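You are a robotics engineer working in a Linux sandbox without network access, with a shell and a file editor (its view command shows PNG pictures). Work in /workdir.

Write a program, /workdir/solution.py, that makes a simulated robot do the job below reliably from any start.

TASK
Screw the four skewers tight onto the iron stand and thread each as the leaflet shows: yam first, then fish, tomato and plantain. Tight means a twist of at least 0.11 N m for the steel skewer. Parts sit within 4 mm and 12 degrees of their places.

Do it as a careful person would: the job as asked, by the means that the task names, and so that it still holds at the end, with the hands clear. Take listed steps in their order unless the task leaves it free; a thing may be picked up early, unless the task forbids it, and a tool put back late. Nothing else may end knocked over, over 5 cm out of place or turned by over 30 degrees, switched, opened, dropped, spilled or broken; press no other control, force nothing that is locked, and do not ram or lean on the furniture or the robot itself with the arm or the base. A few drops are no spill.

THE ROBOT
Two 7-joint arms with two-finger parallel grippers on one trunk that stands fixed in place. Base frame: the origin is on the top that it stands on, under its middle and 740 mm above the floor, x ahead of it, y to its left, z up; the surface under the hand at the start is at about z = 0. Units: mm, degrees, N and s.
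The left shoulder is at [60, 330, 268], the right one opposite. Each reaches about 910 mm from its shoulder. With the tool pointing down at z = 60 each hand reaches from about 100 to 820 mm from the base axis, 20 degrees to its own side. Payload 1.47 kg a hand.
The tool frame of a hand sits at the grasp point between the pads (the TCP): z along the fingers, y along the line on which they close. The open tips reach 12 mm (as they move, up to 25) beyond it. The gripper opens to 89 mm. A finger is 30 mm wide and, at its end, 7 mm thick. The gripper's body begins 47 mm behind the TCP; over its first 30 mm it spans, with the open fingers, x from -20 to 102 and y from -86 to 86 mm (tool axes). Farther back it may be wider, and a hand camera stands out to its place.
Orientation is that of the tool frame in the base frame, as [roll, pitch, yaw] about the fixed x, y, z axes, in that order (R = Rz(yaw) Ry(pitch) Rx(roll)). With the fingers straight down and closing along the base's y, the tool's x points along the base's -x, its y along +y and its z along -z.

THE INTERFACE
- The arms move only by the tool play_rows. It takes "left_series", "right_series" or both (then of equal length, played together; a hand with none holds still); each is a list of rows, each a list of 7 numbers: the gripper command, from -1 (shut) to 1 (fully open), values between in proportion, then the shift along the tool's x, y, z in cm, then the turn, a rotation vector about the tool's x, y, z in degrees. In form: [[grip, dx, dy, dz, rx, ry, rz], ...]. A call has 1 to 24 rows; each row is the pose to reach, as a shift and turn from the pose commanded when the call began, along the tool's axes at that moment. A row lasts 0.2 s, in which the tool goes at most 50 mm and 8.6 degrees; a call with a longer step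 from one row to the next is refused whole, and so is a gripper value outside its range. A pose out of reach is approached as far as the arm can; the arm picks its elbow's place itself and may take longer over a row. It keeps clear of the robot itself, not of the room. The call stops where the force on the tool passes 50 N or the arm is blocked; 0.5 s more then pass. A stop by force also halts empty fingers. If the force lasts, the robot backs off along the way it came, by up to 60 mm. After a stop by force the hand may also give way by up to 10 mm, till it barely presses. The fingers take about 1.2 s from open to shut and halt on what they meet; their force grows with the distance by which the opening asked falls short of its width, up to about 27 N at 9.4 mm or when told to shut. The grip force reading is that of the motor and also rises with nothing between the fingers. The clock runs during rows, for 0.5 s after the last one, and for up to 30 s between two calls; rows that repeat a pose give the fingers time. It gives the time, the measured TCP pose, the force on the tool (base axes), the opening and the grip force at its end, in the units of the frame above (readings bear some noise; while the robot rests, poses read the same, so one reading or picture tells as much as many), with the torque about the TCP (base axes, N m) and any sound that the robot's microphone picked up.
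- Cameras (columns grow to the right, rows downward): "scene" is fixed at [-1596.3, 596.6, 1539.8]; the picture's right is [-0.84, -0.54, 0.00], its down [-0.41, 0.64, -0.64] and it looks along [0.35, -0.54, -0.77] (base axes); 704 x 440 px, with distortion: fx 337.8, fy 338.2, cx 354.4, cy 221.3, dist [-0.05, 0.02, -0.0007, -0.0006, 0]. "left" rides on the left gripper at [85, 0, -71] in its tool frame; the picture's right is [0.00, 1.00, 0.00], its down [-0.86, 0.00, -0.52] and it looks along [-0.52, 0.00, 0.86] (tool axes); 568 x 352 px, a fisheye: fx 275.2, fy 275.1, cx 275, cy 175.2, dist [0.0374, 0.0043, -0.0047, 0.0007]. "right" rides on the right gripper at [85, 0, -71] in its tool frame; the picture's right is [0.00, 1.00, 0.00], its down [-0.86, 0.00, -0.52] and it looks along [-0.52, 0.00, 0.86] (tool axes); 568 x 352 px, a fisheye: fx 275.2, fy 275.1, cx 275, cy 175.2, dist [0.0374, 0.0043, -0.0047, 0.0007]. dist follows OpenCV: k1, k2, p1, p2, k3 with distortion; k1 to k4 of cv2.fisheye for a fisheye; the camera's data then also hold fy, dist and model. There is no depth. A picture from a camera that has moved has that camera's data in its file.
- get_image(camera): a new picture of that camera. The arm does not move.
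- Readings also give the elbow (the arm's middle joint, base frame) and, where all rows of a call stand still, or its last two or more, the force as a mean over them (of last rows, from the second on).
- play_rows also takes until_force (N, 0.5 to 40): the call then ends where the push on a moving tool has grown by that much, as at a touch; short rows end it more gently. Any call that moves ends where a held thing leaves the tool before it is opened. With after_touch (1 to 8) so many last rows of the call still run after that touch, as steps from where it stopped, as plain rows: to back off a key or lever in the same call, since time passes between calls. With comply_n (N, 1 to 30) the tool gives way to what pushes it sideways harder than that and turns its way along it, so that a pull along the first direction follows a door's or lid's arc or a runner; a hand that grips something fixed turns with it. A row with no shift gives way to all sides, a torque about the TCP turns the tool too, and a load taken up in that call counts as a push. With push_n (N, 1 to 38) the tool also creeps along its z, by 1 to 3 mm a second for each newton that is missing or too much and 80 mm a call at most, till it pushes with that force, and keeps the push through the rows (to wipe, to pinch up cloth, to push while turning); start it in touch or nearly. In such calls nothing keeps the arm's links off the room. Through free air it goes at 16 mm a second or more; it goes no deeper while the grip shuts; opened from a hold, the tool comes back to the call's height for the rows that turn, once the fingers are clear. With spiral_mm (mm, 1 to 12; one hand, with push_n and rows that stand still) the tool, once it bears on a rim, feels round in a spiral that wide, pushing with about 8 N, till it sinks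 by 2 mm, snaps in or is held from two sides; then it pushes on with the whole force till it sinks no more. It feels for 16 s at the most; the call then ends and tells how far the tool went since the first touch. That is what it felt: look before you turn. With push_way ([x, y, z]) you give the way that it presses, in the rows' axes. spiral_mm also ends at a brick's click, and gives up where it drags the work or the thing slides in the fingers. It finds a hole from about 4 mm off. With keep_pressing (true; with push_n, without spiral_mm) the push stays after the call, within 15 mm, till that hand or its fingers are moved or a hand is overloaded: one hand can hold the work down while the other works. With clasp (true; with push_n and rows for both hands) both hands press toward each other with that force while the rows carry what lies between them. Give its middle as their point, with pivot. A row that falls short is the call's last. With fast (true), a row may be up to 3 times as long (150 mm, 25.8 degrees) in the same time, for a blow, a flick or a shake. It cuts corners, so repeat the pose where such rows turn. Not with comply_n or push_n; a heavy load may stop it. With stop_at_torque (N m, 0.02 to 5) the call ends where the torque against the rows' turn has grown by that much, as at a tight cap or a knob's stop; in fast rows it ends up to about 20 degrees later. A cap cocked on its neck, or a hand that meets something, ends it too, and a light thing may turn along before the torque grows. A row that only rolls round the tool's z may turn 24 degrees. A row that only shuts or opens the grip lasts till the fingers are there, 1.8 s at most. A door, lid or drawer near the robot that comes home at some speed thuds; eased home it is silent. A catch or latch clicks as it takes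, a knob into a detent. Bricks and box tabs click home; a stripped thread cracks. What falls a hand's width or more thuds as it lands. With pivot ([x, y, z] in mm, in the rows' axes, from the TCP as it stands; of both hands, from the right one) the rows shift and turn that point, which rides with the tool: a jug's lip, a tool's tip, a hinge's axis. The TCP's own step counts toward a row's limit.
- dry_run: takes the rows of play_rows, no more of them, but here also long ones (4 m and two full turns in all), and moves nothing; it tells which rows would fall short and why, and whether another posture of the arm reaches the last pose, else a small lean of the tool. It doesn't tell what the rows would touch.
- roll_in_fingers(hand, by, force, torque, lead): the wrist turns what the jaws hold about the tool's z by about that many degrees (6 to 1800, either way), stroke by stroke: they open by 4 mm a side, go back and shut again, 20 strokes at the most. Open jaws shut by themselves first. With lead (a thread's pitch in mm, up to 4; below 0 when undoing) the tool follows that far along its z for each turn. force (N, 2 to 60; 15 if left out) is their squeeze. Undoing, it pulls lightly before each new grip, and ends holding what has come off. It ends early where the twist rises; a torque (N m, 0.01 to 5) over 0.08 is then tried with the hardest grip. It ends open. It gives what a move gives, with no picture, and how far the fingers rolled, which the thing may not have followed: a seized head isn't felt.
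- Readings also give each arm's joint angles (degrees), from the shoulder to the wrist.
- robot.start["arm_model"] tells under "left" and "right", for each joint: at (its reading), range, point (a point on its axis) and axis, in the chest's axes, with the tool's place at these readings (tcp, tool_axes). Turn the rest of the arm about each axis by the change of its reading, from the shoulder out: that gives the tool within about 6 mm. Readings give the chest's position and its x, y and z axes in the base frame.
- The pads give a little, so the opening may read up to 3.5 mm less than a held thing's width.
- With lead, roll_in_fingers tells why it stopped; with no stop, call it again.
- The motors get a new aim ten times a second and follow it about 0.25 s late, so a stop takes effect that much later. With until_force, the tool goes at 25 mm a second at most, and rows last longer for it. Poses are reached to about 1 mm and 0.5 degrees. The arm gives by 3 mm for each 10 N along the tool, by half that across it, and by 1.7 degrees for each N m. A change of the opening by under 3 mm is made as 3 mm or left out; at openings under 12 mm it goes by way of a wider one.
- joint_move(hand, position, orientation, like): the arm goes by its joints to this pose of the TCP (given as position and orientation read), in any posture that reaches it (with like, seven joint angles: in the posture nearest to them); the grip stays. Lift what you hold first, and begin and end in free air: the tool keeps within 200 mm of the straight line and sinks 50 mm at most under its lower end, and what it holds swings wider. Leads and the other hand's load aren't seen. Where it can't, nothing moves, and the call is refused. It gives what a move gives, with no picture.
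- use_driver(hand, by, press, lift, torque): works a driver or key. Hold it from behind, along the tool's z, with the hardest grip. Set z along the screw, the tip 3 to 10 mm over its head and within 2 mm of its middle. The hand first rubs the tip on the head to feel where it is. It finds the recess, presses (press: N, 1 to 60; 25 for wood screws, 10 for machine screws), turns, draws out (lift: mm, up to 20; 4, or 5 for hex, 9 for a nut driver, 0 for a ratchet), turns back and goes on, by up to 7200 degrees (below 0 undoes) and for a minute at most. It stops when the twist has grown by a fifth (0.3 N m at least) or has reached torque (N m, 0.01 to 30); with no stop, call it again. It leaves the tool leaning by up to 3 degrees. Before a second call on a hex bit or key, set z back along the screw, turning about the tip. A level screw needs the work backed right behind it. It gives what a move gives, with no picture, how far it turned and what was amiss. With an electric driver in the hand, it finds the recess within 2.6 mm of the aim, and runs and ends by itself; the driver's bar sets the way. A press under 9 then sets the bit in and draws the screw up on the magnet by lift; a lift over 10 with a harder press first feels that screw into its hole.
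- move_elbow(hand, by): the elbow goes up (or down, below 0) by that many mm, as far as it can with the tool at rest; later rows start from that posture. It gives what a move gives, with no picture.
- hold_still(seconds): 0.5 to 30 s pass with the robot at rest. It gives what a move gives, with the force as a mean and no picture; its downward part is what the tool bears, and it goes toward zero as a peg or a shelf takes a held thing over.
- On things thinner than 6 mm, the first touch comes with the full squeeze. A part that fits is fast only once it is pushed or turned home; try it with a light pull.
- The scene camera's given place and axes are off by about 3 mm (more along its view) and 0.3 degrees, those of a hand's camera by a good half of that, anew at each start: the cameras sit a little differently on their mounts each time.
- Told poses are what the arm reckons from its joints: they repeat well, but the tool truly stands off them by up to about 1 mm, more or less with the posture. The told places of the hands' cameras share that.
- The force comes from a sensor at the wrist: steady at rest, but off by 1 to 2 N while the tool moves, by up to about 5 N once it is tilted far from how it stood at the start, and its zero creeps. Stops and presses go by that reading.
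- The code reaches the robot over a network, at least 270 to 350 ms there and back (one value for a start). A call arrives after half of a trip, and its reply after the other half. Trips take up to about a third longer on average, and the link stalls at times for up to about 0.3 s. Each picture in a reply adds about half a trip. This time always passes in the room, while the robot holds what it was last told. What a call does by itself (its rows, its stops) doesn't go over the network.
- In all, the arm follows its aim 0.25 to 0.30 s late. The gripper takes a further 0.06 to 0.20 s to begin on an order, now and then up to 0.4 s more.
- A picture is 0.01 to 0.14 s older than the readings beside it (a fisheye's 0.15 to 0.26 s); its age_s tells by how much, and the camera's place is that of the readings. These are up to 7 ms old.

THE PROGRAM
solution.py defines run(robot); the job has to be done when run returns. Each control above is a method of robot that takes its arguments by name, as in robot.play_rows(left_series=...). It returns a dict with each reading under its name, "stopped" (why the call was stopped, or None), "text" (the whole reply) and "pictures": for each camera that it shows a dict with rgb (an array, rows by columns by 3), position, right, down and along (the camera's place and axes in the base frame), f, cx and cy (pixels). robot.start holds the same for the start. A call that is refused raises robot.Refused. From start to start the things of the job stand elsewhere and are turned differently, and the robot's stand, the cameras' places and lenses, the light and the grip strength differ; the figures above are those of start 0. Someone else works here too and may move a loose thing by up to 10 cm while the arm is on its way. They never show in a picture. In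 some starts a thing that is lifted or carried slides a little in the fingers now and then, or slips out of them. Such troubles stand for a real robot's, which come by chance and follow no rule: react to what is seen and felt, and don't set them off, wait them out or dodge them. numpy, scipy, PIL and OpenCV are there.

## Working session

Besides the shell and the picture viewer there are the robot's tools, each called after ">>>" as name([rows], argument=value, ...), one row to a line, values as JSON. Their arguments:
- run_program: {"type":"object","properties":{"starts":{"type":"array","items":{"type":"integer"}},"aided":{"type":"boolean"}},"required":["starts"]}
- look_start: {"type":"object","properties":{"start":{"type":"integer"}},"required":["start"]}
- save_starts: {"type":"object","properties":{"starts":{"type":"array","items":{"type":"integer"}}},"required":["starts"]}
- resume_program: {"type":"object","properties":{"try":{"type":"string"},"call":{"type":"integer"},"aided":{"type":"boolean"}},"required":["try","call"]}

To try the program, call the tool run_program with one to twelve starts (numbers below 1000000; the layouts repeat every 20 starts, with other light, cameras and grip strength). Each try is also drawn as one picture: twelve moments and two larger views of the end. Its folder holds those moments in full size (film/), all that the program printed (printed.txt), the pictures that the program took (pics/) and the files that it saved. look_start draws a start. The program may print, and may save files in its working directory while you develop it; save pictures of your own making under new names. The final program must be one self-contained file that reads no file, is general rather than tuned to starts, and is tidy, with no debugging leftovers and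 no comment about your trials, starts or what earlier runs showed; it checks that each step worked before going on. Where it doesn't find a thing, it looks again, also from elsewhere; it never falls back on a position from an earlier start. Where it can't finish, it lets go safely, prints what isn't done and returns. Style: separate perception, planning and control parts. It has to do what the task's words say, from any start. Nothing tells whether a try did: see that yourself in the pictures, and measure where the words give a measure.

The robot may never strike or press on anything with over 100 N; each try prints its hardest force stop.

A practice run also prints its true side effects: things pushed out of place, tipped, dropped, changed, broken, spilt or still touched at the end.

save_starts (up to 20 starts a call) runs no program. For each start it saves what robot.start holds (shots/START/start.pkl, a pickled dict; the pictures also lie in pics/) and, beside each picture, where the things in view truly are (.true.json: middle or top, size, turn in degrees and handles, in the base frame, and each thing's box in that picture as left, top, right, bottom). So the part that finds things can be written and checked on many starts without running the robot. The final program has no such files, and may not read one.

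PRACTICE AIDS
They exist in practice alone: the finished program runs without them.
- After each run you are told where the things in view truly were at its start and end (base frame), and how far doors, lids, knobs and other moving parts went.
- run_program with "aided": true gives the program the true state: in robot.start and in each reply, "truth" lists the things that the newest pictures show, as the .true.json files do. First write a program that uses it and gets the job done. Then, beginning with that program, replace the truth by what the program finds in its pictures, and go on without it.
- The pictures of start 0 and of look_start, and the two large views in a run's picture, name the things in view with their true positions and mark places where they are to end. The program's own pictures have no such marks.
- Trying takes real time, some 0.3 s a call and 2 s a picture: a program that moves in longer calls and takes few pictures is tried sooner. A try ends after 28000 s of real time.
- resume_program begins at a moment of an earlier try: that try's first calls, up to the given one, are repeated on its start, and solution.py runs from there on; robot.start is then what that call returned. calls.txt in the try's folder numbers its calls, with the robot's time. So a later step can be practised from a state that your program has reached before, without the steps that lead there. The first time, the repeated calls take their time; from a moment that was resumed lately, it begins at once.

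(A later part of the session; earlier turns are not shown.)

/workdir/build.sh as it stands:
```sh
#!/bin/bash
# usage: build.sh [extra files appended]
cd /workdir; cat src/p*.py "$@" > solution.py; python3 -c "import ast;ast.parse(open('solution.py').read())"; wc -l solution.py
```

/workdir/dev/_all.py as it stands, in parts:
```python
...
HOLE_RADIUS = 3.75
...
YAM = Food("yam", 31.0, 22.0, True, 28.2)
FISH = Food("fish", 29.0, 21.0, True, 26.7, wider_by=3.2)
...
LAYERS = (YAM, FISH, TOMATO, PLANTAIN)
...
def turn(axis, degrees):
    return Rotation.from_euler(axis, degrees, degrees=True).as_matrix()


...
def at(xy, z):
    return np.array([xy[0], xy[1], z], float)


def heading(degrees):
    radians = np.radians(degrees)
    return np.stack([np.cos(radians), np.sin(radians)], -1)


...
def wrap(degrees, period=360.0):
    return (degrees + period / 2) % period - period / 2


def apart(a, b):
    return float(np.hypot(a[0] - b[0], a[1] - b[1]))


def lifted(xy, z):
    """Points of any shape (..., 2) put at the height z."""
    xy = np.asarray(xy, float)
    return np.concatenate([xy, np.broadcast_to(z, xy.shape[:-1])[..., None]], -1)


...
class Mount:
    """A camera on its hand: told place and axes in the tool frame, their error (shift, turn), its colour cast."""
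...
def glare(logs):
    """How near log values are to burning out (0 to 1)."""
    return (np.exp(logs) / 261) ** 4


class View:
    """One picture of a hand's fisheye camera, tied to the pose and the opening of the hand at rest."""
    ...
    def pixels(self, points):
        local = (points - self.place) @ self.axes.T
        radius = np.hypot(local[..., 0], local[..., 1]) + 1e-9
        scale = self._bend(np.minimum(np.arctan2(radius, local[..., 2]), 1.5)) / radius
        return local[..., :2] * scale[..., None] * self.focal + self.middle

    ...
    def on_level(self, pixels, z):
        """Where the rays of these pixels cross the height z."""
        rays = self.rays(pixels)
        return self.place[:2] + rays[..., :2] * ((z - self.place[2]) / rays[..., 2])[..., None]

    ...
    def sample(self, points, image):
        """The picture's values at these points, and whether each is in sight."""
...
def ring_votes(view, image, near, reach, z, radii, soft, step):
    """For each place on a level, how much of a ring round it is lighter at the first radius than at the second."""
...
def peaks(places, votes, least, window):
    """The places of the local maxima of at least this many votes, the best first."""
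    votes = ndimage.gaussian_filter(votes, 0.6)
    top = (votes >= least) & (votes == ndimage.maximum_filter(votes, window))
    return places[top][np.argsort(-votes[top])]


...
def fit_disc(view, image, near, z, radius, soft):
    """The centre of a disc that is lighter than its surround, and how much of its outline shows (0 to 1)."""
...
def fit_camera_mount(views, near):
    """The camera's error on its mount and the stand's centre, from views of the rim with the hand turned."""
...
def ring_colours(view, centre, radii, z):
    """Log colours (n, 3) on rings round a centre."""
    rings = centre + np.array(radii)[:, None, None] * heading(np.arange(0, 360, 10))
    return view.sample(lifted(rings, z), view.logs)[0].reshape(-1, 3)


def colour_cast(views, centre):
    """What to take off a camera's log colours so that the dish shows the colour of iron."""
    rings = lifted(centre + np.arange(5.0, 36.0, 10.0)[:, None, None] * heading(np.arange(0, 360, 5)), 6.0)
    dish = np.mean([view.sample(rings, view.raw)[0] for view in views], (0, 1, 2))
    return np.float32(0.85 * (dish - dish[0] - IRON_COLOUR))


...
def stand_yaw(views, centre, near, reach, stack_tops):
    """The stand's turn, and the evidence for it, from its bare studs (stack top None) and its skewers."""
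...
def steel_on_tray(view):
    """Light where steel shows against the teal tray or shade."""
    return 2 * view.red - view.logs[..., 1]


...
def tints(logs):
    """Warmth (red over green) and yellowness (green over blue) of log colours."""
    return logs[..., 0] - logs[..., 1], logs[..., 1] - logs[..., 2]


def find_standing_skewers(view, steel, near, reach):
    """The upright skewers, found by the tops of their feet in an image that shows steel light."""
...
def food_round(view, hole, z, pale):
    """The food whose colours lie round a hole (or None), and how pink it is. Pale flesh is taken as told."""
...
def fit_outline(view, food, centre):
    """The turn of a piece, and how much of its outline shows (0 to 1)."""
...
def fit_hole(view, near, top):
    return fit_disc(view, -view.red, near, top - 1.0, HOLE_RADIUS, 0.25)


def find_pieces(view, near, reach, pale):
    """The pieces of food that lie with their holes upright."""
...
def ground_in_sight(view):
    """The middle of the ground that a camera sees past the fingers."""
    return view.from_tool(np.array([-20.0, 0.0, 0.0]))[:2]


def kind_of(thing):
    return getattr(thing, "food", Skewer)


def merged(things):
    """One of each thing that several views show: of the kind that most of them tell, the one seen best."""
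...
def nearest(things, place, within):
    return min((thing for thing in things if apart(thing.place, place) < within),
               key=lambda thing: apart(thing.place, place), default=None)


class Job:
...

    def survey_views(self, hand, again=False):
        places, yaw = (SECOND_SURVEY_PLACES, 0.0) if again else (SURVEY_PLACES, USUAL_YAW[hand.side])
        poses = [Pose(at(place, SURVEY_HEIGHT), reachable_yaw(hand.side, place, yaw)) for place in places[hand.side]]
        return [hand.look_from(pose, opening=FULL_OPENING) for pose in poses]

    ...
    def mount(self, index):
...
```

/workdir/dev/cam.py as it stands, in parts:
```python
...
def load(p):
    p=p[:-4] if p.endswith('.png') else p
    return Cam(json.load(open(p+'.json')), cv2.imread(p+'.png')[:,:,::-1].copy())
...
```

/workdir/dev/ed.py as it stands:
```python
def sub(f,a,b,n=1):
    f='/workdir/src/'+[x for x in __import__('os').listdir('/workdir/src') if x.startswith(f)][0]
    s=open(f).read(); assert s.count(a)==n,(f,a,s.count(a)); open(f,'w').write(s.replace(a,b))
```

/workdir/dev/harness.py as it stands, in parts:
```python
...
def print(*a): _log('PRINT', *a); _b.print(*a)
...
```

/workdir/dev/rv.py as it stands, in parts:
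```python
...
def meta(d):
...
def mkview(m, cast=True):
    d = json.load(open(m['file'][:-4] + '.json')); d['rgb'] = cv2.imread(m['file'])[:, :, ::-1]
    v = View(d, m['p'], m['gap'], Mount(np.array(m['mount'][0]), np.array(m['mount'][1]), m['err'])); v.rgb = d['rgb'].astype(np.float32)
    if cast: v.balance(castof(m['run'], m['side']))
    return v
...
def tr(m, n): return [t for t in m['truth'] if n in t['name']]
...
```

View /workdir/pics/a.png

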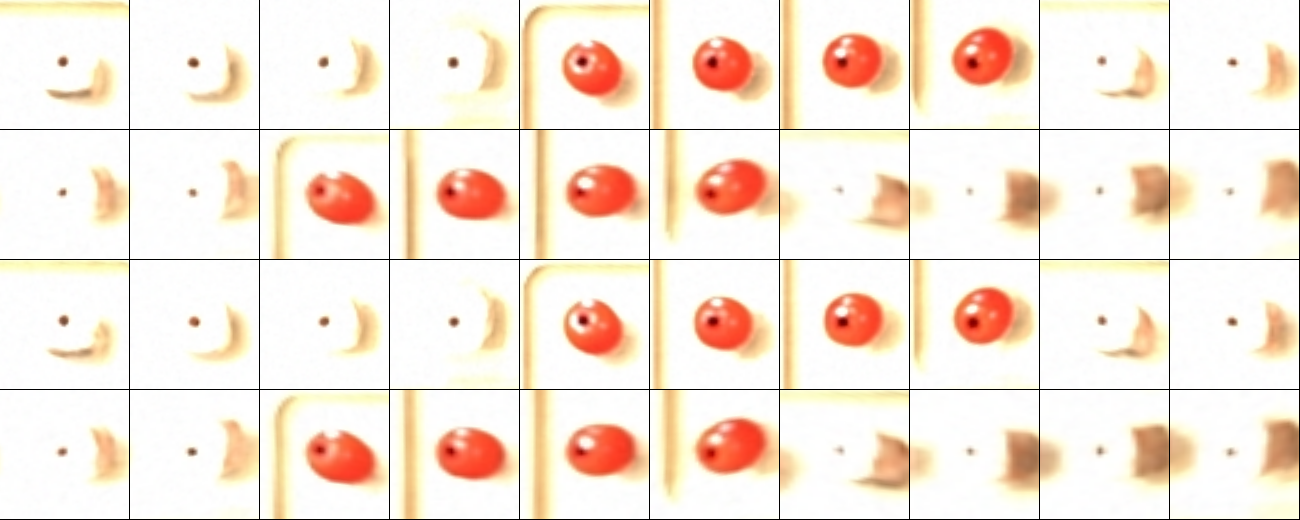

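```bash
cd /workdir/dev; python3 - <<'E'
from rv import *
M=meta('059_start1035')
for m in [m for m in M if m['tag']=='survey_views' and m['side']=='right' and 1200<m['t']<1600]:
    v=mkview(m); z=26.; places,votes=ring_votes(v,v.red,ground_in_sight(v),220,z,(7.,1.),0.4,1.25); o=''
    for g in peaks(places,votes,0.6,13):
        for nm,c in (('F',(364,-362)),('T',(248,-428))):
            if apart(g,c)<8:
                food,_=food_round(v,g,z,FISH); h,q=fit_hole(v,g,25.); yaw,ol=fit_outline(v,food or FISH,h)
                logs=ring_colours(v,g,[5.,7,9,11,13],z); r=np.subtract(*tints(logs))
                o+=' | %s %s votes %.2f hole %.2f outl %.2f burnt %.2f red %s'%(nm,food and food.name,votes[np.linalg.norm(places-g,axis=-1)<2].max(),q,ol,np.median(glare(ring_colours(v,h,[8.,20.],25.)[:,1]))**2,np.percentile(r,[50,80,90,95]))
    if o and m['n']<800: print(m['n'],m['p'][:2].round(),o)
E
```

```text
666 [ 279. -350.]  | T tomato votes 1.00 hole 0.76 outl 0.98 burnt 0.02 red [0.31 0.51 0.59 0.64] | F fish votes 0.77 hole 0.44 outl 0.17 burnt 0.92 red [-0.02 -0.01 -0.01 -0.01]
668 [ 279. -219.]  | T fish votes 0.81 hole 0.56 outl 0.58 burnt 0.20 red [0.17 0.35 0.41 0.46]
670 [ 359. -300.]  | T tomato votes 0.99 hole 0.79 outl 0.90 burnt 0.03 red [0.17 0.39 0.49 0.62] | F fish votes 0.90 hole 0.59 outl 0.09 burnt 0.91 red [-0.02 -0.02 -0.01 -0.01]
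740 [ 329. -390.]  | T fish votes 0.97 hole 0.65 outl 0.49 burnt 0.08 red [0.17 0.35 0.5  0.62] | F fish votes 0.89 hole 0.52 outl 0.20 burnt 0.91 red [-0.02 -0.01 -0.01 -0.01]
742 [ 329. -269.]  | F fish votes 0.97 hole 0.60 outl 0.09 burnt 0.91 red [-0.02 -0.02 -0.01 -0.01]
746 [ 299. -480.]  | T tomato votes 0.99 hole 0.78 outl 0.98 burnt 0.24 red [0.34 0.47 0.55 0.64] | F fish votes 0.82 hole 0.51 outl 0.44 burnt 0.92 red [-0.02 -0.02 -0.01 -0.01]
748 [ 279. -350.]  | T tomato votes 0.93 hole 0.64 outl 0.97 burnt 0.03 red [0.26 0.41 0.47 0.55]
750 [ 279. -219.]  | T fish votes 0.72 hole 0.50 outl 0.48 burnt 0.32 red [0.12 0.31 0.34 0.45]
752 [ 359. -300.]  | T tomato votes 1.00 hole 0.85 outl 0.91 burnt 0.02 red [0.22 0.4  0.52 0.65] | F fish votes 0.90 hole 0.51 outl 0.12 burnt 0.92 red [-0.02 -0.02 -0.01 -0.01]
754 [ 329. -390.]  | T tomato votes 0.98 hole 0.74 outl 0.90 burnt 0.05 red [0.21 0.38 0.54 0.65] | F fish votes 0.88 hole 0.55 outl 0.21 burnt 0.91 red [-0.02 -0.02 -0.01 -0.01]
756 [ 329. -270.]  | F fish votes 0.92 hole 0.63 outl 0.08 burnt 0.92 red [-0.02 -0.02 -0.01 -0.01]
781 [ 329. -389.]  | T tomato votes 0.97 hole 0.69 outl 0.89 burnt 0.06 red [0.19 0.38 0.53 0.65] | F fish votes 0.89 hole 0.51 outl 0.22 burnt 0.92 red [-0.02 -0.02 -0.01 -0.01]
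783 [ 329. -269.]  | F fish votes 0.82 hole 0.50 outl 0.10 burnt 0.91 red [-0.02 -0.02 -0.01 -0.01]
787 [ 299. -480.]  | T tomato votes 1.00 hole 0.83 outl 0.99 burnt 0.14 red [0.37 0.49 0.59 0.67] | F fish votes 0.69 hole 0.50 outl 0.48 burnt 0.92 red [-0.02 -0.02 -0.02 -0.01]
789 [ 280. -350.]  | T tomato votes 0.90 hole 0.65 outl 0.97 burnt 0.03 red [0.24 0.4  0.46 0.54] | F fish votes 0.70 hole 0.37 outl 0.16 burnt 0.91 red [-0.02 -0.01 -0.01 -0.01]
791 [ 279. -220.]  | T tomato votes 0.90 hole 0.68 outl 0.89 burnt 0.15 red [0.21 0.44 0.51 0.56]
793 [ 359. -300.]  | T tomato votes 0.99 hole 0.83 outl 0.92 burnt 0.02 red [0.2  0.42 0.51 0.68] | F fish votes 0.91 hole 0.47 outl 0.11 burnt 0.92 red [-0.02 -0.01 -0.01 -0.01]
795 [ 329. -389.]  | T tomato votes 0.97 hole 0.71 outl 0.88 burnt 0.07 red [0.21 0.4  0.54 0.66] | F fish votes 0.87 hole 0.52 outl 0.19 burnt 0.92 red [-0.02 -0.02 -0.01 -0.01]
797 [ 329. -270.]  | F fish votes 0.91 hole 0.51 outl 0.09 burnt 0.92 red [-0.02 -0.02 -0.02 -0.01]
```

```bash
cd /workdir/dev; cat > /tmp/e.py <<'E'
from ed import sub
sub('p3','0.15 * glare(logs[:, 0]), 80) > 0.5:','0.15 * glare(logs[:, 0]), 90) > 0.47:')
sub('p3','hole < 0.75 - 0.2 * burnt','hole < 0.75 - 0.3 * burnt')
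sub('p3','(1 - 0.6 * burnt)','(1 - 0.85 * burnt)')
E
PYTHONPATH=. python3 /tmp/e.py; export OMP_NUM_THREADS=1; python3 t45.py /tmp/after.pkl | cut -c1-400 | head -30; python3 - <<'E'
import pickle, numpy as np
A=pickle.load(open('/tmp/after.pkl','rb'))
for r in A:
    if r[4]=='unlisted' and r[3] in('fish','tomato') or r[4]=='unlisted' and r[6]<1.6: print(r)
E
python3 - <<'E'
from rv import *
import pickle
lo=[];hi=[]
for d in sorted(glob.glob('/workdir/runs/0[45][0-9]_*/meta.json')):
    M=meta(os.path.dirname(d))
    for m in [m for m in M if m['side']=='right' and m['tag'] in('survey_views','confirm')][:12]:
        v=mkview(m)
        for t in tr(m,'fish')+tr(m,'tomato'):
            c=np.array(t['centre'][:2])
            if t['centre'][2]>20 or apart(c,ground_in_sight(v))>200: continue
            top=25. if 'fish' in t['name'] else 29.
            if not v.sample(lifted(c+14*heading(np.arange(0,360,30.)),top),v.red)[1].all(): continue
            h,q=fit_hole(v,c,top)
            if q<0.6: continue
            g=v.on_level(v.pixels(at(h,top-1)),26.)
            logs=ring_colours(v,g,[5.,7,9,11,13],26.); x=np.percentile(np.subtract(*tints(logs))+0.15*glare(logs[:,0]),90)
            (lo if 'fish' in t['name'] else hi).append(x)
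print(len(lo),np.percentile(lo,[50,99,99.9,100]),len(hi),np.percentile(hi,[0,0.1,1,50]))
E
```

```text
82 [(('tomato', 'ok'), 1870), (('fish', 'ok'), 1597), (('plantain', 'ok'), 1085), (('yam', 'ok'), 1010), (('plantain', 'unlisted'), 259), (('fish', 'unlisted'), 16), (('yam', 'unlisted'), 15), (('tomato', 'unlisted'), 3)]
('019_start427', 468, 'survey_views', 'fish', 'unlisted', array([ 540., -356.]), 1.07, 0)
('019_start427', 519, 'survey_views', 'fish', 'unlisted', array([ 540., -356.]), 1.08, 0)
('021_start446', 22, 'survey_views', 'yam', 'unlisted', array([388., 154.]), 1.43, 0)
('021_start448', 22, 'survey_views', 'yam', 'unlisted', array([393., 151.]), 1.44, 0)
('021_start456', 22, 'survey_views', 'yam', 'unlisted', array([387., 151.]), 1.46, 0)
('021_start459', 22, 'survey_views', 'yam', 'unlisted', array([387., 151.]), 1.32, 0)
('025_start461', 22, 'survey_views', 'yam', 'unlisted', array([387., 153.]), 1.48, 0)
('025_start467', 3, 'survey_views', 'fish', 'unlisted', array([ 539., -357.]), 1.04, 0)
('027_start482', 22, 'survey_views', 'yam', 'unlisted', array([388., 153.]), 1.5, 0)
('035_start483', 23, 'survey_views', 'yam', 'unlisted', array([387., 201.]), 1.36, 0)
('027_start485', 22, 'survey_views', 'yam', 'unlisted', array([385., 156.]), 1.37, 0)
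('036_start501', 22, 'survey_views', 'yam', 'unlisted', array([388., 154.]), 1.43, 0)
('036_start508', 22, 'survey_views', 'yam', 'unlisted', array([391., 152.]), 1.49, 0)
('036_start509', 23, 'survey_views', 'yam', 'unlisted', array([541.,   6.]), 1.31, 0)
('039_start522', 22, 'survey_views', 'yam', 'unlisted', array([387., 154.]), 1.37, 0)
('039_start524', 21, 'survey_views', 'yam', 'unlisted', array([387., 153.]), 1.48, 0)
('049_start528', 22, 'survey_views', 'yam', 'unlisted', array([389., 146.]), 1.42, 0)
('058_start533', 22, 'survey_views', 'yam', 'unlisted', array([389., 155.]), 1.4, 0)
('059_start1035', 3, 'survey_views', 'fish', 'unlisted', array([ 422., -540.]), 1.03, 0)
('059_start1035', 33, 'survey_views', 'fish', 'unlisted', array([ 422., -540.]), 1.03, 0)
('059_start1035', 564, 'confirm', 'fish', 'unlisted', array([ 440., -314.]), 0.71, 0)
('059_start1035', 564, 'confirm', 'fish', 'unlisted', array([ 388., -314.]), 0.69, 0)
('059_start1035', 564, 'confirm', 'fish', 'unlisted', array([ 371., -314.]), 0.74, 0)
('059_start1035', 673, 'confirm', 'tomato', 'unlisted', array([ 323., -411.]), 0.8, 0)
('059_start1035', 690, 'confirm', 'tomato', 'unlisted', array([ 315., -400.]), 0.94, 0)
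('059_start1035', 878, 'confirm', 'fish', 'unlisted', array([ 436., -345.]), 0.98, 0)
('059_start1035', 878, 'confirm', 'fish', 'unlisted', array([ 441., -314.]), 0.74, 0)
('059_start1035', 878, 'confirm', 'fish', 'unlisted', array([ 352., -314.]), 0.62, 0)
('059_start1035', 878, 'confirm', 'fish', 'unlisted', array([ 387., -314.]), 0.68, 0)
('059_start1035', 962, 'confirm', 'fish', 'unlisted', array([ 436., -345.]), 0.98, 0)
('059_start1035', 962, 'confirm', 'fish', 'unlisted', array([ 441., -314.]), 0.75, 0)
('059_start1035', 962, 'confirm', 'fish', 'unlisted', array([ 341., -314.]), 0.62, 0)
('059_start1035', 1265, 'confirm', 'tomato', 'unlisted', array([ 434., -409.]), 0.82, 0)
('059_start1035', 1265, 'confirm', 'fish', 'unlisted', array([ 384., -353.]), 0.83, 0)
1030 [0.12 0.19 0.22 0.23] 1115 [0.56 0.58 0.7  1.19]
```

```bash
cd /workdir/dev; grep -n "fit_hole" ../src/*.py; cat > /tmp/e.py <<'E'
from ed import sub
sub('p3','90) > 0.47:','90) > 0.44:')
sub('p3','''def fit_hole(view, near, top):
    return fit_disc(view, -view.red, near, top - 1.0, HOLE_RADIUS, 0.25)
''','''def fit_hole(view, near, top, radius=HOLE_RADIUS):
    return fit_disc(view, -view.red, near, top - 1.0, radius, 0.25)
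''')
sub('p3','''        centre, hole = fit_hole(view, view.on_level(view.pixels(at(guess, z)), top - 1), top)
        # Where the picture burns out, holes look smaller and too little of an outline is left to tell the turn.
        burnt = np.median(glare(ring_colours(view, centre, [8.0, 20.0], top)[:, 1])) ** 2
        if hole < 0.75 - 0.3 * burnt:
''','''        # Where the picture burns out, holes look smaller and too little of an outline is left to tell the turn.
        burnt = np.median(glare(ring_colours(view, guess, [8.0, 20.0], z)[:, 1])) ** 2
        centre, hole = fit_hole(view, view.on_level(view.pixels(at(guess, z)), top - 1), top, HOLE_RADIUS - burnt)
        if hole < 0.75:
''')
E
PYTHONPATH=. python3 /tmp/e.py; export OMP_NUM_THREADS=1; python3 t45.py /tmp/after.pkl | cut -c1-400 | head -30; python3 - <<'E'
import pickle, numpy as np
A=pickle.load(open('/tmp/after.pkl','rb'))
for r in A:
    if r[4]=='unlisted' and r[3] in('fish','tomato'): print(r)
print([(r[1],int(r[5][0]),r[6]) for r in A if '1035' in r[0] and r[3]=='fish' and r[4]=='ok'])
E
```

```text
../src/p3_parts.py:142:def fit_hole(view, near, top):
../src/p3_parts.py:156:        centre, hole = fit_hole(view, view.on_level(view.pixels(at(guess, z)), top - 1), top)
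../src/p3_parts.py:185:        centre, quality = fit_hole(view, top, top[2])
../src/p6_job.py:502:        hole, quality = fit_hole(view, expected, top)
82 [(('tomato', 'ok'), 1870), (('fish', 'ok'), 1596), (('plantain', 'ok'), 1085), (('yam', 'ok'), 1010), (('plantain', 'unlisted'), 259), (('yam', 'unlisted'), 15), (('fish', 'unlisted'), 2)]
('019_start427', 468, 'survey_views', 'fish', 'unlisted', array([ 540., -356.]), 1.06, 0)
('019_start427', 519, 'survey_views', 'fish', 'unlisted', array([ 540., -356.]), 1.08, 0)
[(3, 421, 1.17), (3, 305, 1.06), (3, 363, 1.02), (5, 305, 0.91), (33, 421, 1.27), (33, 304, 1.07), (33, 363, 1.1), (35, 305, 0.97), (35, 363, 0.95), (39, 305, 1.35), (39, 421, 1.26), (41, 305, 0.99), (43, 305, 1.06), (43, 247, 1.0), (45, 305, 1.08), (564, 421, 1.13), (564, 362, 1.18), (673, 247, 1.28), (690, 364, 1.13), (690, 309, 1.17), (878, 421, 1.13), (878, 362, 1.19), (962, 421, 1.15), (962, 362, 1.18), (1265, 363, 1.17)]
```

```bash
cd /workdir; ./build.sh dev/harness.py; awk 'length>120' src/*.py; cd dev; cat > t46.py <<'E'
"""synthetic camera extremes on logged first looks"""
from rv import *
rng=np.random.default_rng(0)
def spoil(kind):
    def f(rgb):
        x=rgb.astype(np.float32)
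        if kind=='bright': x=np.clip(x*1.65+4,0,255)
        if kind=='dark': x=x*0.5+rng.normal(0,1.5,x.shape)
        if kind=='blur': x=cv2.GaussianBlur(x,(0,0),1.3)
        if kind=='grain': x=x+rng.normal(0,6,x.shape[:2])[...,None]+rng.normal(0,4,x.shape)
        if kind=='blue': x=x*[0.8,1,1.2]
        if kind=='green': x=x*[0.88,1.08,0.88]
        if kind=='magenta': x=x*[1.08,0.88,1.08]
        return np.clip(x,0,255).astype(np.float32)
    return f
def mk(m,f,mount):
    d=json.load(open(m['file'][:-4]+'.json')); d['rgb']=f(cv2.imread(m['file'])[:,:,::-1])
    return View(d,m['p'],m['gap'],mount)
for kind in sys.argv[1:]:
  for run in ('049_start528','049_start531','049_start537','049_start546'):
    M=meta(run); f=spoil(kind); o='%8s %s'%(kind,run[-3:])
    for side in ('left','right'):
        ms=[m for m in M if m['side']==side]; mount=Mount(np.array(ms[0]['mount'][0]),np.array(ms[0]['mount'][1]))
        V=[mk(m,f,mount) for m in ms if m['tag']=='calibrate'][:4]
        fit=fit_camera_mount(V,V[2].tcp[:2])
        if fit is None: o+=' NOFIT'; continue
        mount.error,c=fit; mount.cast=colour_cast(V,c)
        yaw=stand_yaw(V,c,0.,45.,[None]*4)[0]; o+=' | yaw err %.1f'%wrap(yaw-tr(ms[0],'stand')[0]['yaw'],90)
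        S=[mk(m,f,mount) for m in ms if m['tag']=='survey_views' and m['t']<70]
        T=[]
        for v in S: T+=find_pieces(v,ground_in_sight(v),220,YAM if side=='left' else FISH)+find_standing_skewers(v,steel_on_tray(v),ground_in_sight(v),220)
        T=[t for t in merged(T) if (t.place[1]>c[1])==(side=='left') and apart(t.place,c)>97]
        o+=' '+' '.join('%s%d'%(getattr(k,'name','sk')[0],sum(kind_of(t) is k for t in T)) for k in (Skewer,*LAYERS))
        o+=' pink %.2f'%np.median([t.pinkness for t in T if kind_of(t) in (YAM,FISH)] or [9])
        C=[(m,mk(m,f,mount)) for m in ms if m['tag']=='confirm']
        o+=' conf %d/%d'%(sum(nearest(find_pieces(v,m['p'][:2],40,YAM if side=='left' else FISH)+find_standing_skewers(v,steel_on_tray(v),m['p'][:2],40),m['p'],25) is not None for m,v in C),len(C))
    print(o)
E
export OMP_NUM_THREADS=1; (python3 t46.py none bright dark blur > /tmp/a.txt &  python3 t46.py grain blue green magenta > /tmp/b.txt; wait); cat /tmp/a.txt /tmp/b.txt
```

```text
1737 solution.py
    none 528 | yaw err 0.0 s4 y4 f0 t0 p4 pink -0.13 conf 12/12 | yaw err -0.2 s0 y0 f4 t4 p0 pink 0.16 conf 9/9
    none 531 | yaw err 0.0 s4 y4 f0 t0 p4 pink -0.13 conf 12/12 | yaw err 0.8 s0 y0 f4 t4 p0 pink 0.16 conf 9/9
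    none 537 | yaw err -0.2 s4 y4 f0 t0 p4 pink -0.12 conf 12/12 | yaw err 0.0 s0 y0 f4 t4 p0 pink 0.14 conf 9/9
    none 546 | yaw err -0.5 s4 y4 f0 t0 p4 pink -0.09 conf 12/12 | yaw err 0.0 s0 y0 f4 t4 p0 pink 0.16 conf 9/9
  bright 528 | yaw err 0.0 s4 y5 f0 t0 p4 pink -0.00 conf 12/12 | yaw err -0.2 s0 y0 f4 t4 p0 pink -0.02 conf 9/9
  bright 531 | yaw err 0.0 s4 y4 f0 t0 p4 pink 0.01 conf 12/12 | yaw err 0.8 s0 y0 f6 t4 p0 pink -0.02 conf 9/9
  bright 537 | yaw err -0.2 s4 y5 f0 t0 p4 pink -0.01 conf 12/12 | yaw err 0.0 s0 y0 f4 t4 p0 pink 0.02 conf 9/9
  bright 546 | yaw err -0.5 s4 y6 f0 t0 p4 pink -0.00 conf 12/12 | yaw err 0.0 s0 y0 f5 t4 p0 pink -0.04 conf 9/9
    dark 528 | yaw err 0.0 s4 y4 f0 t0 p4 pink -0.12 conf 12/12 | yaw err -0.2 s0 y0 f4 t4 p0 pink 0.16 conf 9/9
    dark 531 | yaw err 0.0 s4 y4 f0 t0 p4 pink -0.12 conf 12/12 | yaw err 0.8 s0 y0 f4 t4 p0 pink 0.17 conf 9/9
    dark 537 | yaw err -0.2 s4 y4 f0 t0 p4 pink -0.11 conf 12/12 | yaw err 0.0 s0 y0 f4 t4 p0 pink 0.14 conf 9/9
    dark 546 | yaw err -0.5 s4 y4 f0 t0 p4 pink -0.08 conf 12/12 | yaw err 0.0 s0 y0 f4 t4 p0 pink 0.16 conf 9/9
    blur 528 | yaw err 0.0 s4 y4 f0 t0 p4 pink -0.14 conf 12/12 | yaw err -0.2 s0 y0 f4 t4 p0 pink 0.15 conf 9/9
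    blur 531 | yaw err 0.0 s4 y4 f0 t0 p4 pink -0.14 conf 12/12 | yaw err 0.8 s0 y0 f4 t4 p0 pink 0.16 conf 9/9
    blur 537 | yaw err -0.2 s4 y4 f0 t0 p4 pink -0.13 conf 12/12 | yaw err 0.0 s0 y0 f4 t4 p0 pink 0.14 conf 9/9
    blur 546 | yaw err -0.5 s4 y4 f0 t0 p4 pink -0.10 conf 12/12 | yaw err 0.0 s0 y0 f4 t4 p0 pink 0.16 conf 9/9
   grain 528 | yaw err 0.0 s4 y4 f0 t0 p4 pink -0.11 conf 12/12 | yaw err -0.2 s0 y0 f4 t4 p0 pink 0.18 conf 9/9
   grain 531 | yaw err 0.0 s4 y4 f0 t0 p4 pink -0.11 conf 12/12 | yaw err 0.8 s0 y0 f4 t4 p0 pink 0.17 conf 9/9
   grain 537 | yaw err -0.2 s4 y4 f0 t0 p4 pink -0.09 conf 12/12 | yaw err 0.0 s0 y0 f4 t4 p0 pink 0.17 conf 9/9
   grain 546 | yaw err -0.5 s4 y4 f0 t0 p4 pink -0.08 conf 12/12 | yaw err 0.0 s0 y0 f4 t4 p0 pink 0.18 conf 9/9
    blue 528 | yaw err 0.0 s4 y4 f0 t0 p4 pink -0.14 conf 12/12 | yaw err -0.2 s0 y0 f4 t4 p0 pink 0.15 conf 9/9
    blue 531 | yaw err 0.0 s4 y4 f0 t0 p4 pink -0.15 conf 12/12 | yaw err 0.8 s0 y0 f4 t4 p0 pink 0.15 conf 9/9
    blue 537 | yaw err -0.2 s4 y4 f0 t0 p4 pink -0.13 conf 12/12 | yaw err 0.0 s0 y0 f4 t4 p0 pink 0.13 conf 9/9
    blue 546 | yaw err -0.5 s4 y4 f0 t0 p4 pink -0.11 conf 12/12 | yaw err 0.0 s0 y0 f4 t4 p0 pink 0.15 conf 9/9
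   green 528 | yaw err 0.0 s4 y4 f0 t0 p4 pink -0.27 conf 12/12 | yaw err -0.2 s0 y0 f4 t4 p0 pink 0.05 conf 9/9
   green 531 | yaw err 0.0 s4 y4 f0 t0 p4 pink -0.27 conf 12/12 | yaw err 0.8 s0 y0 f4 t4 p0 pink 0.03 conf 9/9
   green 537 | yaw err -0.2 s4 y4 f0 t0 p4 pink -0.27 conf 12/12 | yaw err 0.0 s0 y0 f3 t4 p0 pink 0.02 conf 9/9
   green 546 | yaw err -0.5 s4 y4 f0 t0 p4 pink -0.24 conf 12/12 | yaw err 0.0 s0 y0 f4 t4 p0 pink 0.05 conf 9/9
 magenta 528 | yaw err 0.0 s4 y4 f0 t0 p4 pink 0.06 conf 12/12 | yaw err -0.2 s0 y0 f4 t4 p0 pink 0.30 conf 9/9
 magenta 531 | yaw err 0.0 s4 y4 f0 t0 p4 pink 0.04 conf 12/12 | yaw err 0.8 s0 y0 f4 t4 p0 pink 0.38 conf 9/9
 magenta 537 | yaw err -0.2 s4 y4 f0 t0 p4 pink 0.06 conf 12/12 | yaw err 0.0 s0 y0 f4 t4 p0 pink 0.28 conf 9/9
 magenta 546 | yaw err -0.5 s4 y4 f0 t0 p4 pink 0.09 conf 12/12 | yaw err 0.0 s0 y0 f4 t4 p0 pink 0.31 conf 9/9
```

```bash
cd /workdir; ls; wc -l src/*.py; cat build.sh; ls -d runs/* 2>/dev/null | tail -3
```

```text
build.sh
dev
pics
runs
shots
solution.py
src
start0
  100 src/p0_head.py
  158 src/p1_view.py
  128 src/p2_stand.py
  213 src/p3_parts.py
  222 src/p4_plan.py
  167 src/p5_hand.py
  678 src/p6_job.py
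 1666 total
#!/bin/bash
# usage: build.sh [extra files appended]
cd /workdir; cat src/p*.py "$@" > solution.py; python3 -c "import ast;ast.parse(open('solution.py').read())"; wc -l solution.py
runs/059_start1097
runs/059_start1142
runs/059_start1150
```

```bash
cd /workdir; cat src/p0_head.py src/p1_view.py src/p2_stand.py
```

```text
"""Screws four skewers onto the iron stand and threads yam, fish, tomato and plantain on each.

Units are mm, degrees, N and N m; places are in the robot's base frame unless said otherwise.
"""
from contextlib import suppress
from dataclasses import dataclass, field, replace
from functools import lru_cache

import cv2
import numpy as np
from scipy import ndimage, optimize
from scipy.spatial.transform import Rotation

# ======================================================================================
# The things of the job
# ======================================================================================

TRAY_FLOOR, TRAY_MARGIN = 4.0, 30.0

RIM_RADIUS, RIM_HEIGHT = 92.0, 18.0
STUD_CIRCLE, STUD_TOP, BOSS_TOP = 55.0, 26.0, 16.0
IRON_COLOUR = np.array([0.0, -0.07, -0.16])  # The logs of red, green and blue over red, in an average camera.

SKEWER_LENGTH, ROD_RADIUS = 124.0, 2.5
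FOOT_RADIUS, FOOT_HEIGHT = 11.0, 16.0
HOLE_RADIUS = 3.75
MOUNTED_TIP = BOSS_TOP + SKEWER_LENGTH


@dataclass(frozen=True)
class Food:
    name: str
    width: float
    height: float
    square: bool
    gentle_opening: float
    wider_by: float = 0.0


YAM = Food("yam", 31.0, 22.0, True, 28.2)
FISH = Food("fish", 29.0, 21.0, True, 26.7, wider_by=3.2)
TOMATO = Food("tomato", 29.0, 25.0, False, 26.3)
PLANTAIN = Food("plantain", 33.0, 20.0, False, 30.0)
LAYERS = (YAM, FISH, TOMATO, PLANTAIN)

# ======================================================================================
# Geometry
# ======================================================================================

UP = np.array([0.0, 0.0, 1.0])
NUDGES = np.array([(0, 0), (1, 0), (-1, 0), (0, 1), (0, -1), (1, 1), (-1, -1), (1, -1), (-1, 1),
                   (2, 0), (-2, 0), (0, 2), (0, -2)], float)


def turn(axis, degrees):
    return Rotation.from_euler(axis, degrees, degrees=True).as_matrix()


def hand_axes(yaw, lean=0.0):
    """Tool axes with the fingers down. A positive lean lifts the camera's side of the hand."""
    return turn("z", yaw) @ turn("y", lean) @ np.diag([-1.0, 1.0, -1.0])


def at(xy, z):
    return np.array([xy[0], xy[1], z], float)


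def heading(degrees):
    radians = np.radians(degrees)
    return np.stack([np.cos(radians), np.sin(radians)], -1)


def bearing(vector):
    return float(np.degrees(np.arctan2(vector[1], vector[0])))


def wrap(degrees, period=360.0):
    return (degrees + period / 2) % period - period / 2


def apart(a, b):
    return float(np.hypot(a[0] - b[0], a[1] - b[1]))


def lifted(xy, z):
    """Points of any shape (..., 2) put at the height z."""
    xy = np.asarray(xy, float)
    return np.concatenate([xy, np.broadcast_to(z, xy.shape[:-1])[..., None]], -1)


def hand_boxes(gap):
    """The hand as boxes (low corner, high corner) in its tool frame; the first four are the fingers."""
    inner, outer, knuckle = gap / 2, gap / 2 + 12, 57 + gap / 3
    boxes = [((-15, inner, -22), (15, outer, 25)), ((-15, -outer, -22), (15, -inner, 25)),
             ((-19, inner, -60), (19, knuckle, -22)), ((-19, -knuckle, -60), (19, -inner, -22)),
             ((-20, -52, -130), (33, 52, -47)), ((-55, -30, -118), (-20, 30, -82)),
             ((33, -25, -98), (112, 25, -62))]
    return np.array(boxes, float)


# ======================================================================================
# Perception
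# ======================================================================================


def camera_axes(picture):
    return Rotation.from_matrix(np.array([picture[key] for key in ("right", "down", "along")], float)).as_matrix()


@dataclass
class Mount:
    """A camera on its hand: told place and axes in the tool frame, their error (shift, turn), its colour cast."""
    place: np.ndarray
    axes: np.ndarray
    error: np.ndarray = field(default_factory=lambda: np.zeros(6))
    cast: np.ndarray = field(default_factory=lambda: np.zeros(3, np.float32))


def glare(logs):
    """How near log values are to burning out (0 to 1)."""
    return (np.exp(logs) / 261) ** 4


class View:
    """One picture of a hand's fisheye camera, tied to the pose and the opening of the hand at rest."""

    def __init__(self, picture, tcp, gap, mount):
        rgb = np.asarray(picture["rgb"], np.float32)
        self.grey = rgb.mean(2)
        self.raw = np.log(cv2.GaussianBlur(rgb, (0, 0), 0.7) + 6)
        self.red = np.ascontiguousarray(self.raw[..., 0])
        self.focal = np.array([picture["f"], picture["fy"]], float)
        self.middle = np.array([picture["cx"], picture["cy"]], float)
        self.lens = np.array(picture["dist"], float)
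        self.tcp, self.mount = np.array(tcp, float), mount
        self.tool_axes = camera_axes(picture).T @ mount.axes
        self.correct(mount.error)
        self.balance(mount.cast)
        self.clear = self._clear_of_hand(gap)

    def balance(self, cast):
        self.logs = self.raw - cast * (1 - 0.3 * glare(self.red))[..., None]

    def correct(self, error):
        self.place = self.from_tool(self.mount.place + error[:3])
        self.axes = Rotation.from_rotvec(error[3:], degrees=True).as_matrix() @ self.mount.axes @ self.tool_axes.T

    def _bend(self, angle):
        return angle * (1 + angle ** 2 * np.polyval(self.lens[::-1], angle ** 2))

    def pixels(self, points):
        local = (points - self.place) @ self.axes.T
        radius = np.hypot(local[..., 0], local[..., 1]) + 1e-9
        scale = self._bend(np.minimum(np.arctan2(radius, local[..., 2]), 1.5)) / radius
        return local[..., :2] * scale[..., None] * self.focal + self.middle

    def rays(self, pixels):
        flat = (pixels - self.middle) / self.focal
        bent = np.hypot(flat[..., 0], flat[..., 1]) + 1e-9
        angle = bent
        for _ in range(8):
            angle = angle - (self._bend(angle) - bent) / 1.05
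        return np.concatenate([flat * (np.sin(angle) / bent)[..., None], np.cos(angle)[..., None]], -1) @ self.axes

    def on_level(self, pixels, z):
        """Where the rays of these pixels cross the height z."""
        rays = self.rays(pixels)
        return self.place[:2] + rays[..., :2] * ((z - self.place[2]) / rays[..., 2])[..., None]

    def from_tool(self, points):
        return self.tcp + points @ self.tool_axes.T

    def to_tool(self, points):
        return (points - self.tcp) @ self.tool_axes

    def _clear_of_hand(self, gap):
        clear = np.ones(self.grey.shape, np.uint8)
        for low, high in hand_boxes(gap)[:5]:
            grid = np.stack(np.meshgrid(*np.linspace(low, high, 5).T), -1).reshape(-1, 3)
            outline = cv2.convexHull(self.pixels(self.from_tool(grid)).astype(np.int32))
            cv2.fillConvexPoly(clear, outline, 0)
        rows, columns = np.indices(clear.shape)
        clear[np.hypot(columns - self.middle[0], rows - self.middle[1]) > 1.05 * self.focal[0]] = 0
        return cv2.erode(clear, np.ones((5, 5), np.uint8), borderValue=0).astype(np.float32)

    def sample(self, points, image):
        """The picture's values at these points, and whether each is in sight."""
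        pixels = self.pixels(points).astype(np.float32)
        shape = pixels.shape[:-1]
        pixels = pixels.reshape(-1, shape[-1], 2)
        values = cv2.remap(image, pixels, None, cv2.INTER_LINEAR, borderMode=cv2.BORDER_REPLICATE)
        seen = cv2.remap(self.clear, pixels, None, cv2.INTER_NEAREST) > 0.5
        return values.reshape(shape + image.shape[2:]), seen.reshape(shape)

    def level_map(self, centre, reach, z, step, image):
        """The picture laid flat on the height z round a centre: places, values, in sight."""
        offsets = np.arange(-round(reach / step), round(reach / step) + 1) * step
        places = np.stack(np.meshgrid(centre[0] + offsets, centre[1] + offsets, indexing="ij"), -1)
        return (places, *self.sample(lifted(places, z), image))


def peak_offset(values, index):
    """The sub-sample shift of a peak, from the parabola through it and its neighbours."""
    if not 0 < index < len(values) - 1:
        return 0.0
    before, top, after = values[index - 1:index + 2]
    return float(np.clip(0.5 * (after - before) / max(2 * top - before - after, 1e-9), -0.5, 0.5))


def ring_votes(view, image, near, reach, z, radii, soft, step):
    """For each place on a level, how much of a ring round it is lighter at the first radius than at the second."""
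    places, values, seen = view.level_map(near, reach + max(radii), z, step, image)
    directions = heading(np.arange(0, 360, 15 if max(radii) < 30 else 6))
    votes = np.zeros(seen.shape)
    for direction in directions:
        first, second = (tuple(-np.round(direction * radius / step).astype(int)) for radius in radii)
        contrast = np.roll(values, first, (0, 1)) - np.roll(values, second, (0, 1))
        votes += np.clip(contrast / soft, -1, 1) * (np.roll(seen, first, (0, 1)) & np.roll(seen, second, (0, 1)))
    votes[np.abs(places - near[:2]).max(-1) > reach] = -len(directions)
    return places, votes / len(directions)


def peaks(places, votes, least, window):
    """The places of the local maxima of at least this many votes, the best first."""
    votes = ndimage.gaussian_filter(votes, 0.6)
    top = (votes >= least) & (votes == ndimage.maximum_filter(votes, window))
    return places[top][np.argsort(-votes[top])]


def edge_step(view, image, outlines, normals, z, width=1.2):
    """Values just inside outlines (..., n, 2) less those just outside; zero where out of sight."""
    inner, inner_seen = view.sample(lifted(outlines - width * normals, z), image)
    outer, outer_seen = view.sample(lifted(outlines + width * normals, z), image)
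    seen = inner_seen & outer_seen
    return (inner - outer) * (seen if image.ndim == 2 else seen[..., None])


def climb(score, start, steps):
    """The best place, and its score, of a function that takes many places (n, d) at once; by ever finer grids."""
    best, steps = np.array(start, float), np.array(steps, float)
    grid = np.stack(np.meshgrid(*[np.arange(-3, 4)] * len(best)), -1).reshape(-1, len(best))
    for scale in (1.0, 0.33, 0.11):
        trials = best + grid * steps * scale
        scores = score(trials)
        best = trials[np.argmax(scores)]
    return best, float(scores.max())


def fit_disc(view, image, near, z, radius, soft):
    """The centre of a disc that is lighter than its surround, and how much of its outline shows (0 to 1)."""
    normals = heading(np.arange(0, 360, 7.5))

    def score(centres):
        return np.tanh(edge_step(view, image, centres[:, None] + radius * normals, normals, z) / soft).mean(1)

    return climb(score, near[:2], [0.9, 0.9])


# ---- the stand -----------------------------------------------------------------------


@dataclass
class Stand:
    centre: np.ndarray
    yaw: float

    def stud(self, index):
        return self.centre + STUD_CIRCLE * heading(self.yaw + 45 + 90 * index)


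def rim_pixels(view, centre):
    """Pixels of the rim's upper outer edge, wherever it borders on the lighter top."""
    directions = heading(np.arange(0, 360, 3.0))
    radii = RIM_RADIUS + np.arange(-9, 9.01, 0.25)
    grey, seen = view.sample(lifted(centre + directions[:, None] * radii[:, None], RIM_HEIGHT), view.grey)
    slope = ndimage.gaussian_filter1d(grey, 3, axis=1, order=1, mode="nearest")
    wall_hidden = directions @ (view.place[:2] - centre) < RIM_RADIUS
    edge = []
    for direction, profile, rise, usable in zip(directions, grey, slope, seen.all(1) & wall_hidden):
        index = 12 + int(np.argmax(rise[12:-12]))
        if usable and profile[index + 10:].mean() > 1.6 * profile[:index - 9].mean() + 6:
            edge.append(centre + direction * (radii[index] + 0.25 * peak_offset(rise, index)))
    return view.pixels(lifted(np.reshape(edge, (-1, 2)), RIM_HEIGHT))


def rim_misfit(view, pixels, centre):
    return np.linalg.norm(view.on_level(pixels, RIM_HEIGHT) - centre, axis=1) - RIM_RADIUS


def locate_stand(view, near, reach=12.0):
    """The centre of the stand from its rim, or None where too little of the rim shows."""
    places, votes = ring_votes(view, view.red, near, reach, RIM_HEIGHT, (RIM_RADIUS + 6, RIM_RADIUS - 6), 0.6, 3.0)
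    if votes.max() < 0.35:
        return None
    centre = places[np.unravel_index(np.argmax(votes), votes.shape)]
    for _ in range(2):
        pixels = rim_pixels(view, centre)
        if len(pixels) < 30:
            return None
        fit = optimize.least_squares(lambda x: rim_misfit(view, pixels, x[:2]) - x[2], [*centre, 0.0],
                                     loss="cauchy", f_scale=0.4)
        centre = fit.x[:2]
    return centre if np.sum(np.abs(fit.fun) < 1.0) >= 30 and abs(fit.x[2]) < 3.5 else None


def fit_camera_mount(views, near):
    """The camera's error on its mount and the stand's centre, from views of the rim with the hand turned."""
    rims = []
    for view in views:
        centre = locate_stand(view, near, 20.0)
        if centre is not None:
            rims.append((view, rim_pixels(view, centre)))
    if len(rims) < max(3, len(views) - 1):
        return None
    usual_error = np.array([2.5, 2.5, 2.5, 0.2, 0.2, 0.2])

    def misfit(x):
        for view, _ in rims:
            view.correct(x[2:])
        rim = np.concatenate([rim_misfit(view, pixels, x[:2]) for view, pixels in rims])
        return np.concatenate([rim, 2.0 * x[2:] / usual_error])

    fit = optimize.least_squares(misfit, [*near, *np.zeros(6)], loss="soft_l1", f_scale=1.0)
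    if np.median(np.abs(misfit(fit.x))) > 0.6:
        return None
    return fit.x[2:], fit.x[:2]


def ring_colours(view, centre, radii, z):
    """Log colours (n, 3) on rings round a centre."""
    rings = centre + np.array(radii)[:, None, None] * heading(np.arange(0, 360, 10))
    return view.sample(lifted(rings, z), view.logs)[0].reshape(-1, 3)


def colour_cast(views, centre):
    """What to take off a camera's log colours so that the dish shows the colour of iron."""
    rings = lifted(centre + np.arange(5.0, 36.0, 10.0)[:, None, None] * heading(np.arange(0, 360, 5)), 6.0)
    dish = np.mean([view.sample(rings, view.raw)[0] for view in views], (0, 1, 2))
    return np.float32(0.85 * (dish - dish[0] - IRON_COLOUR))


def stud_shine(view, studs):
    """How strongly a bare steel stud shows on the dark dish at each of these places (n, 2)."""
    rings = studs[:, None] + np.concatenate([radius * heading(np.arange(0, 360, 45)) for radius in (1.0, 2.5, 8.0)])
    shine = 0.0
    for z in np.linspace(BOSS_TOP + 3, STUD_TOP, 4):
        light, seen = view.sample(lifted(rings, z), view.red)
        shine += seen.all(1) * np.clip(light[:, :16] - np.median(light[:, 16:], 1)[:, None], 0, 0.8).mean(1)
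    return shine / 2


def rod_edges(view, places, lowest, tip):
    """How strongly both edges of an upright rod show at each of these places (n, 2), from a height to its tip."""
    away = places - view.place[:2]
    across = (away / np.linalg.norm(away, axis=1)[:, None])[:, None, ::-1] * [1, -1]
    heights = np.linspace(lowest + 3, tip - 8, 16)
    edges = []
    for side in (across, -across):
        outline = np.repeat(places[:, None] + ROD_RADIUS * side, len(heights), 1)
        edges.append(np.tanh(np.linalg.norm(edge_step(view, view.logs, outline, side, heights), axis=-1) / 0.5))
    return np.minimum(*edges).mean(1)


def bears_skewer(views, stand, index):
    """Whether a skewer's bright foot shows on a stud, though the stand may have turned a little."""
    def brightness(view, stud):
        foot = ring_colours(view, stud, [6.0, 8.0], BOSS_TOP + FOOT_HEIGHT + 1.5)
        return np.median(foot[:, 0]) - np.median(ring_colours(view, stud, [22.0, 25.0], 6.0)[:, 0])

    studs = [replace(stand, yaw=stand.yaw + turned).stud(index) for turned in (-5.0, 0.0, 5.0)]
    return max(np.mean([brightness(view, stud) for view in views]) for stud in studs) > 0.4


def stand_yaw(views, centre, near, reach, stack_tops):
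    """The stand's turn, and the evidence for it, from its bare studs (stack top None) and its skewers."""
    yaws = near + np.arange(-reach, reach + 0.01, 0.25)
    evidence = np.zeros(len(yaws))
    for view in views:
        for index, top in enumerate(stack_tops):
            studs = centre + STUD_CIRCLE * heading(yaws + 45 + 90 * index)
            side_on = np.clip(np.linalg.norm(studs - view.place[:2], axis=1) / 60, 0, 1)
            evidence += stud_shine(view, studs) if top is None else side_on * rod_edges(view, studs, top, MOUNTED_TIP)
    evidence = ndimage.gaussian_filter1d(evidence, 3, mode="nearest") / len(views)
    return float(yaws[np.argmax(evidence)]), float(evidence.max() - np.median(evidence))
```

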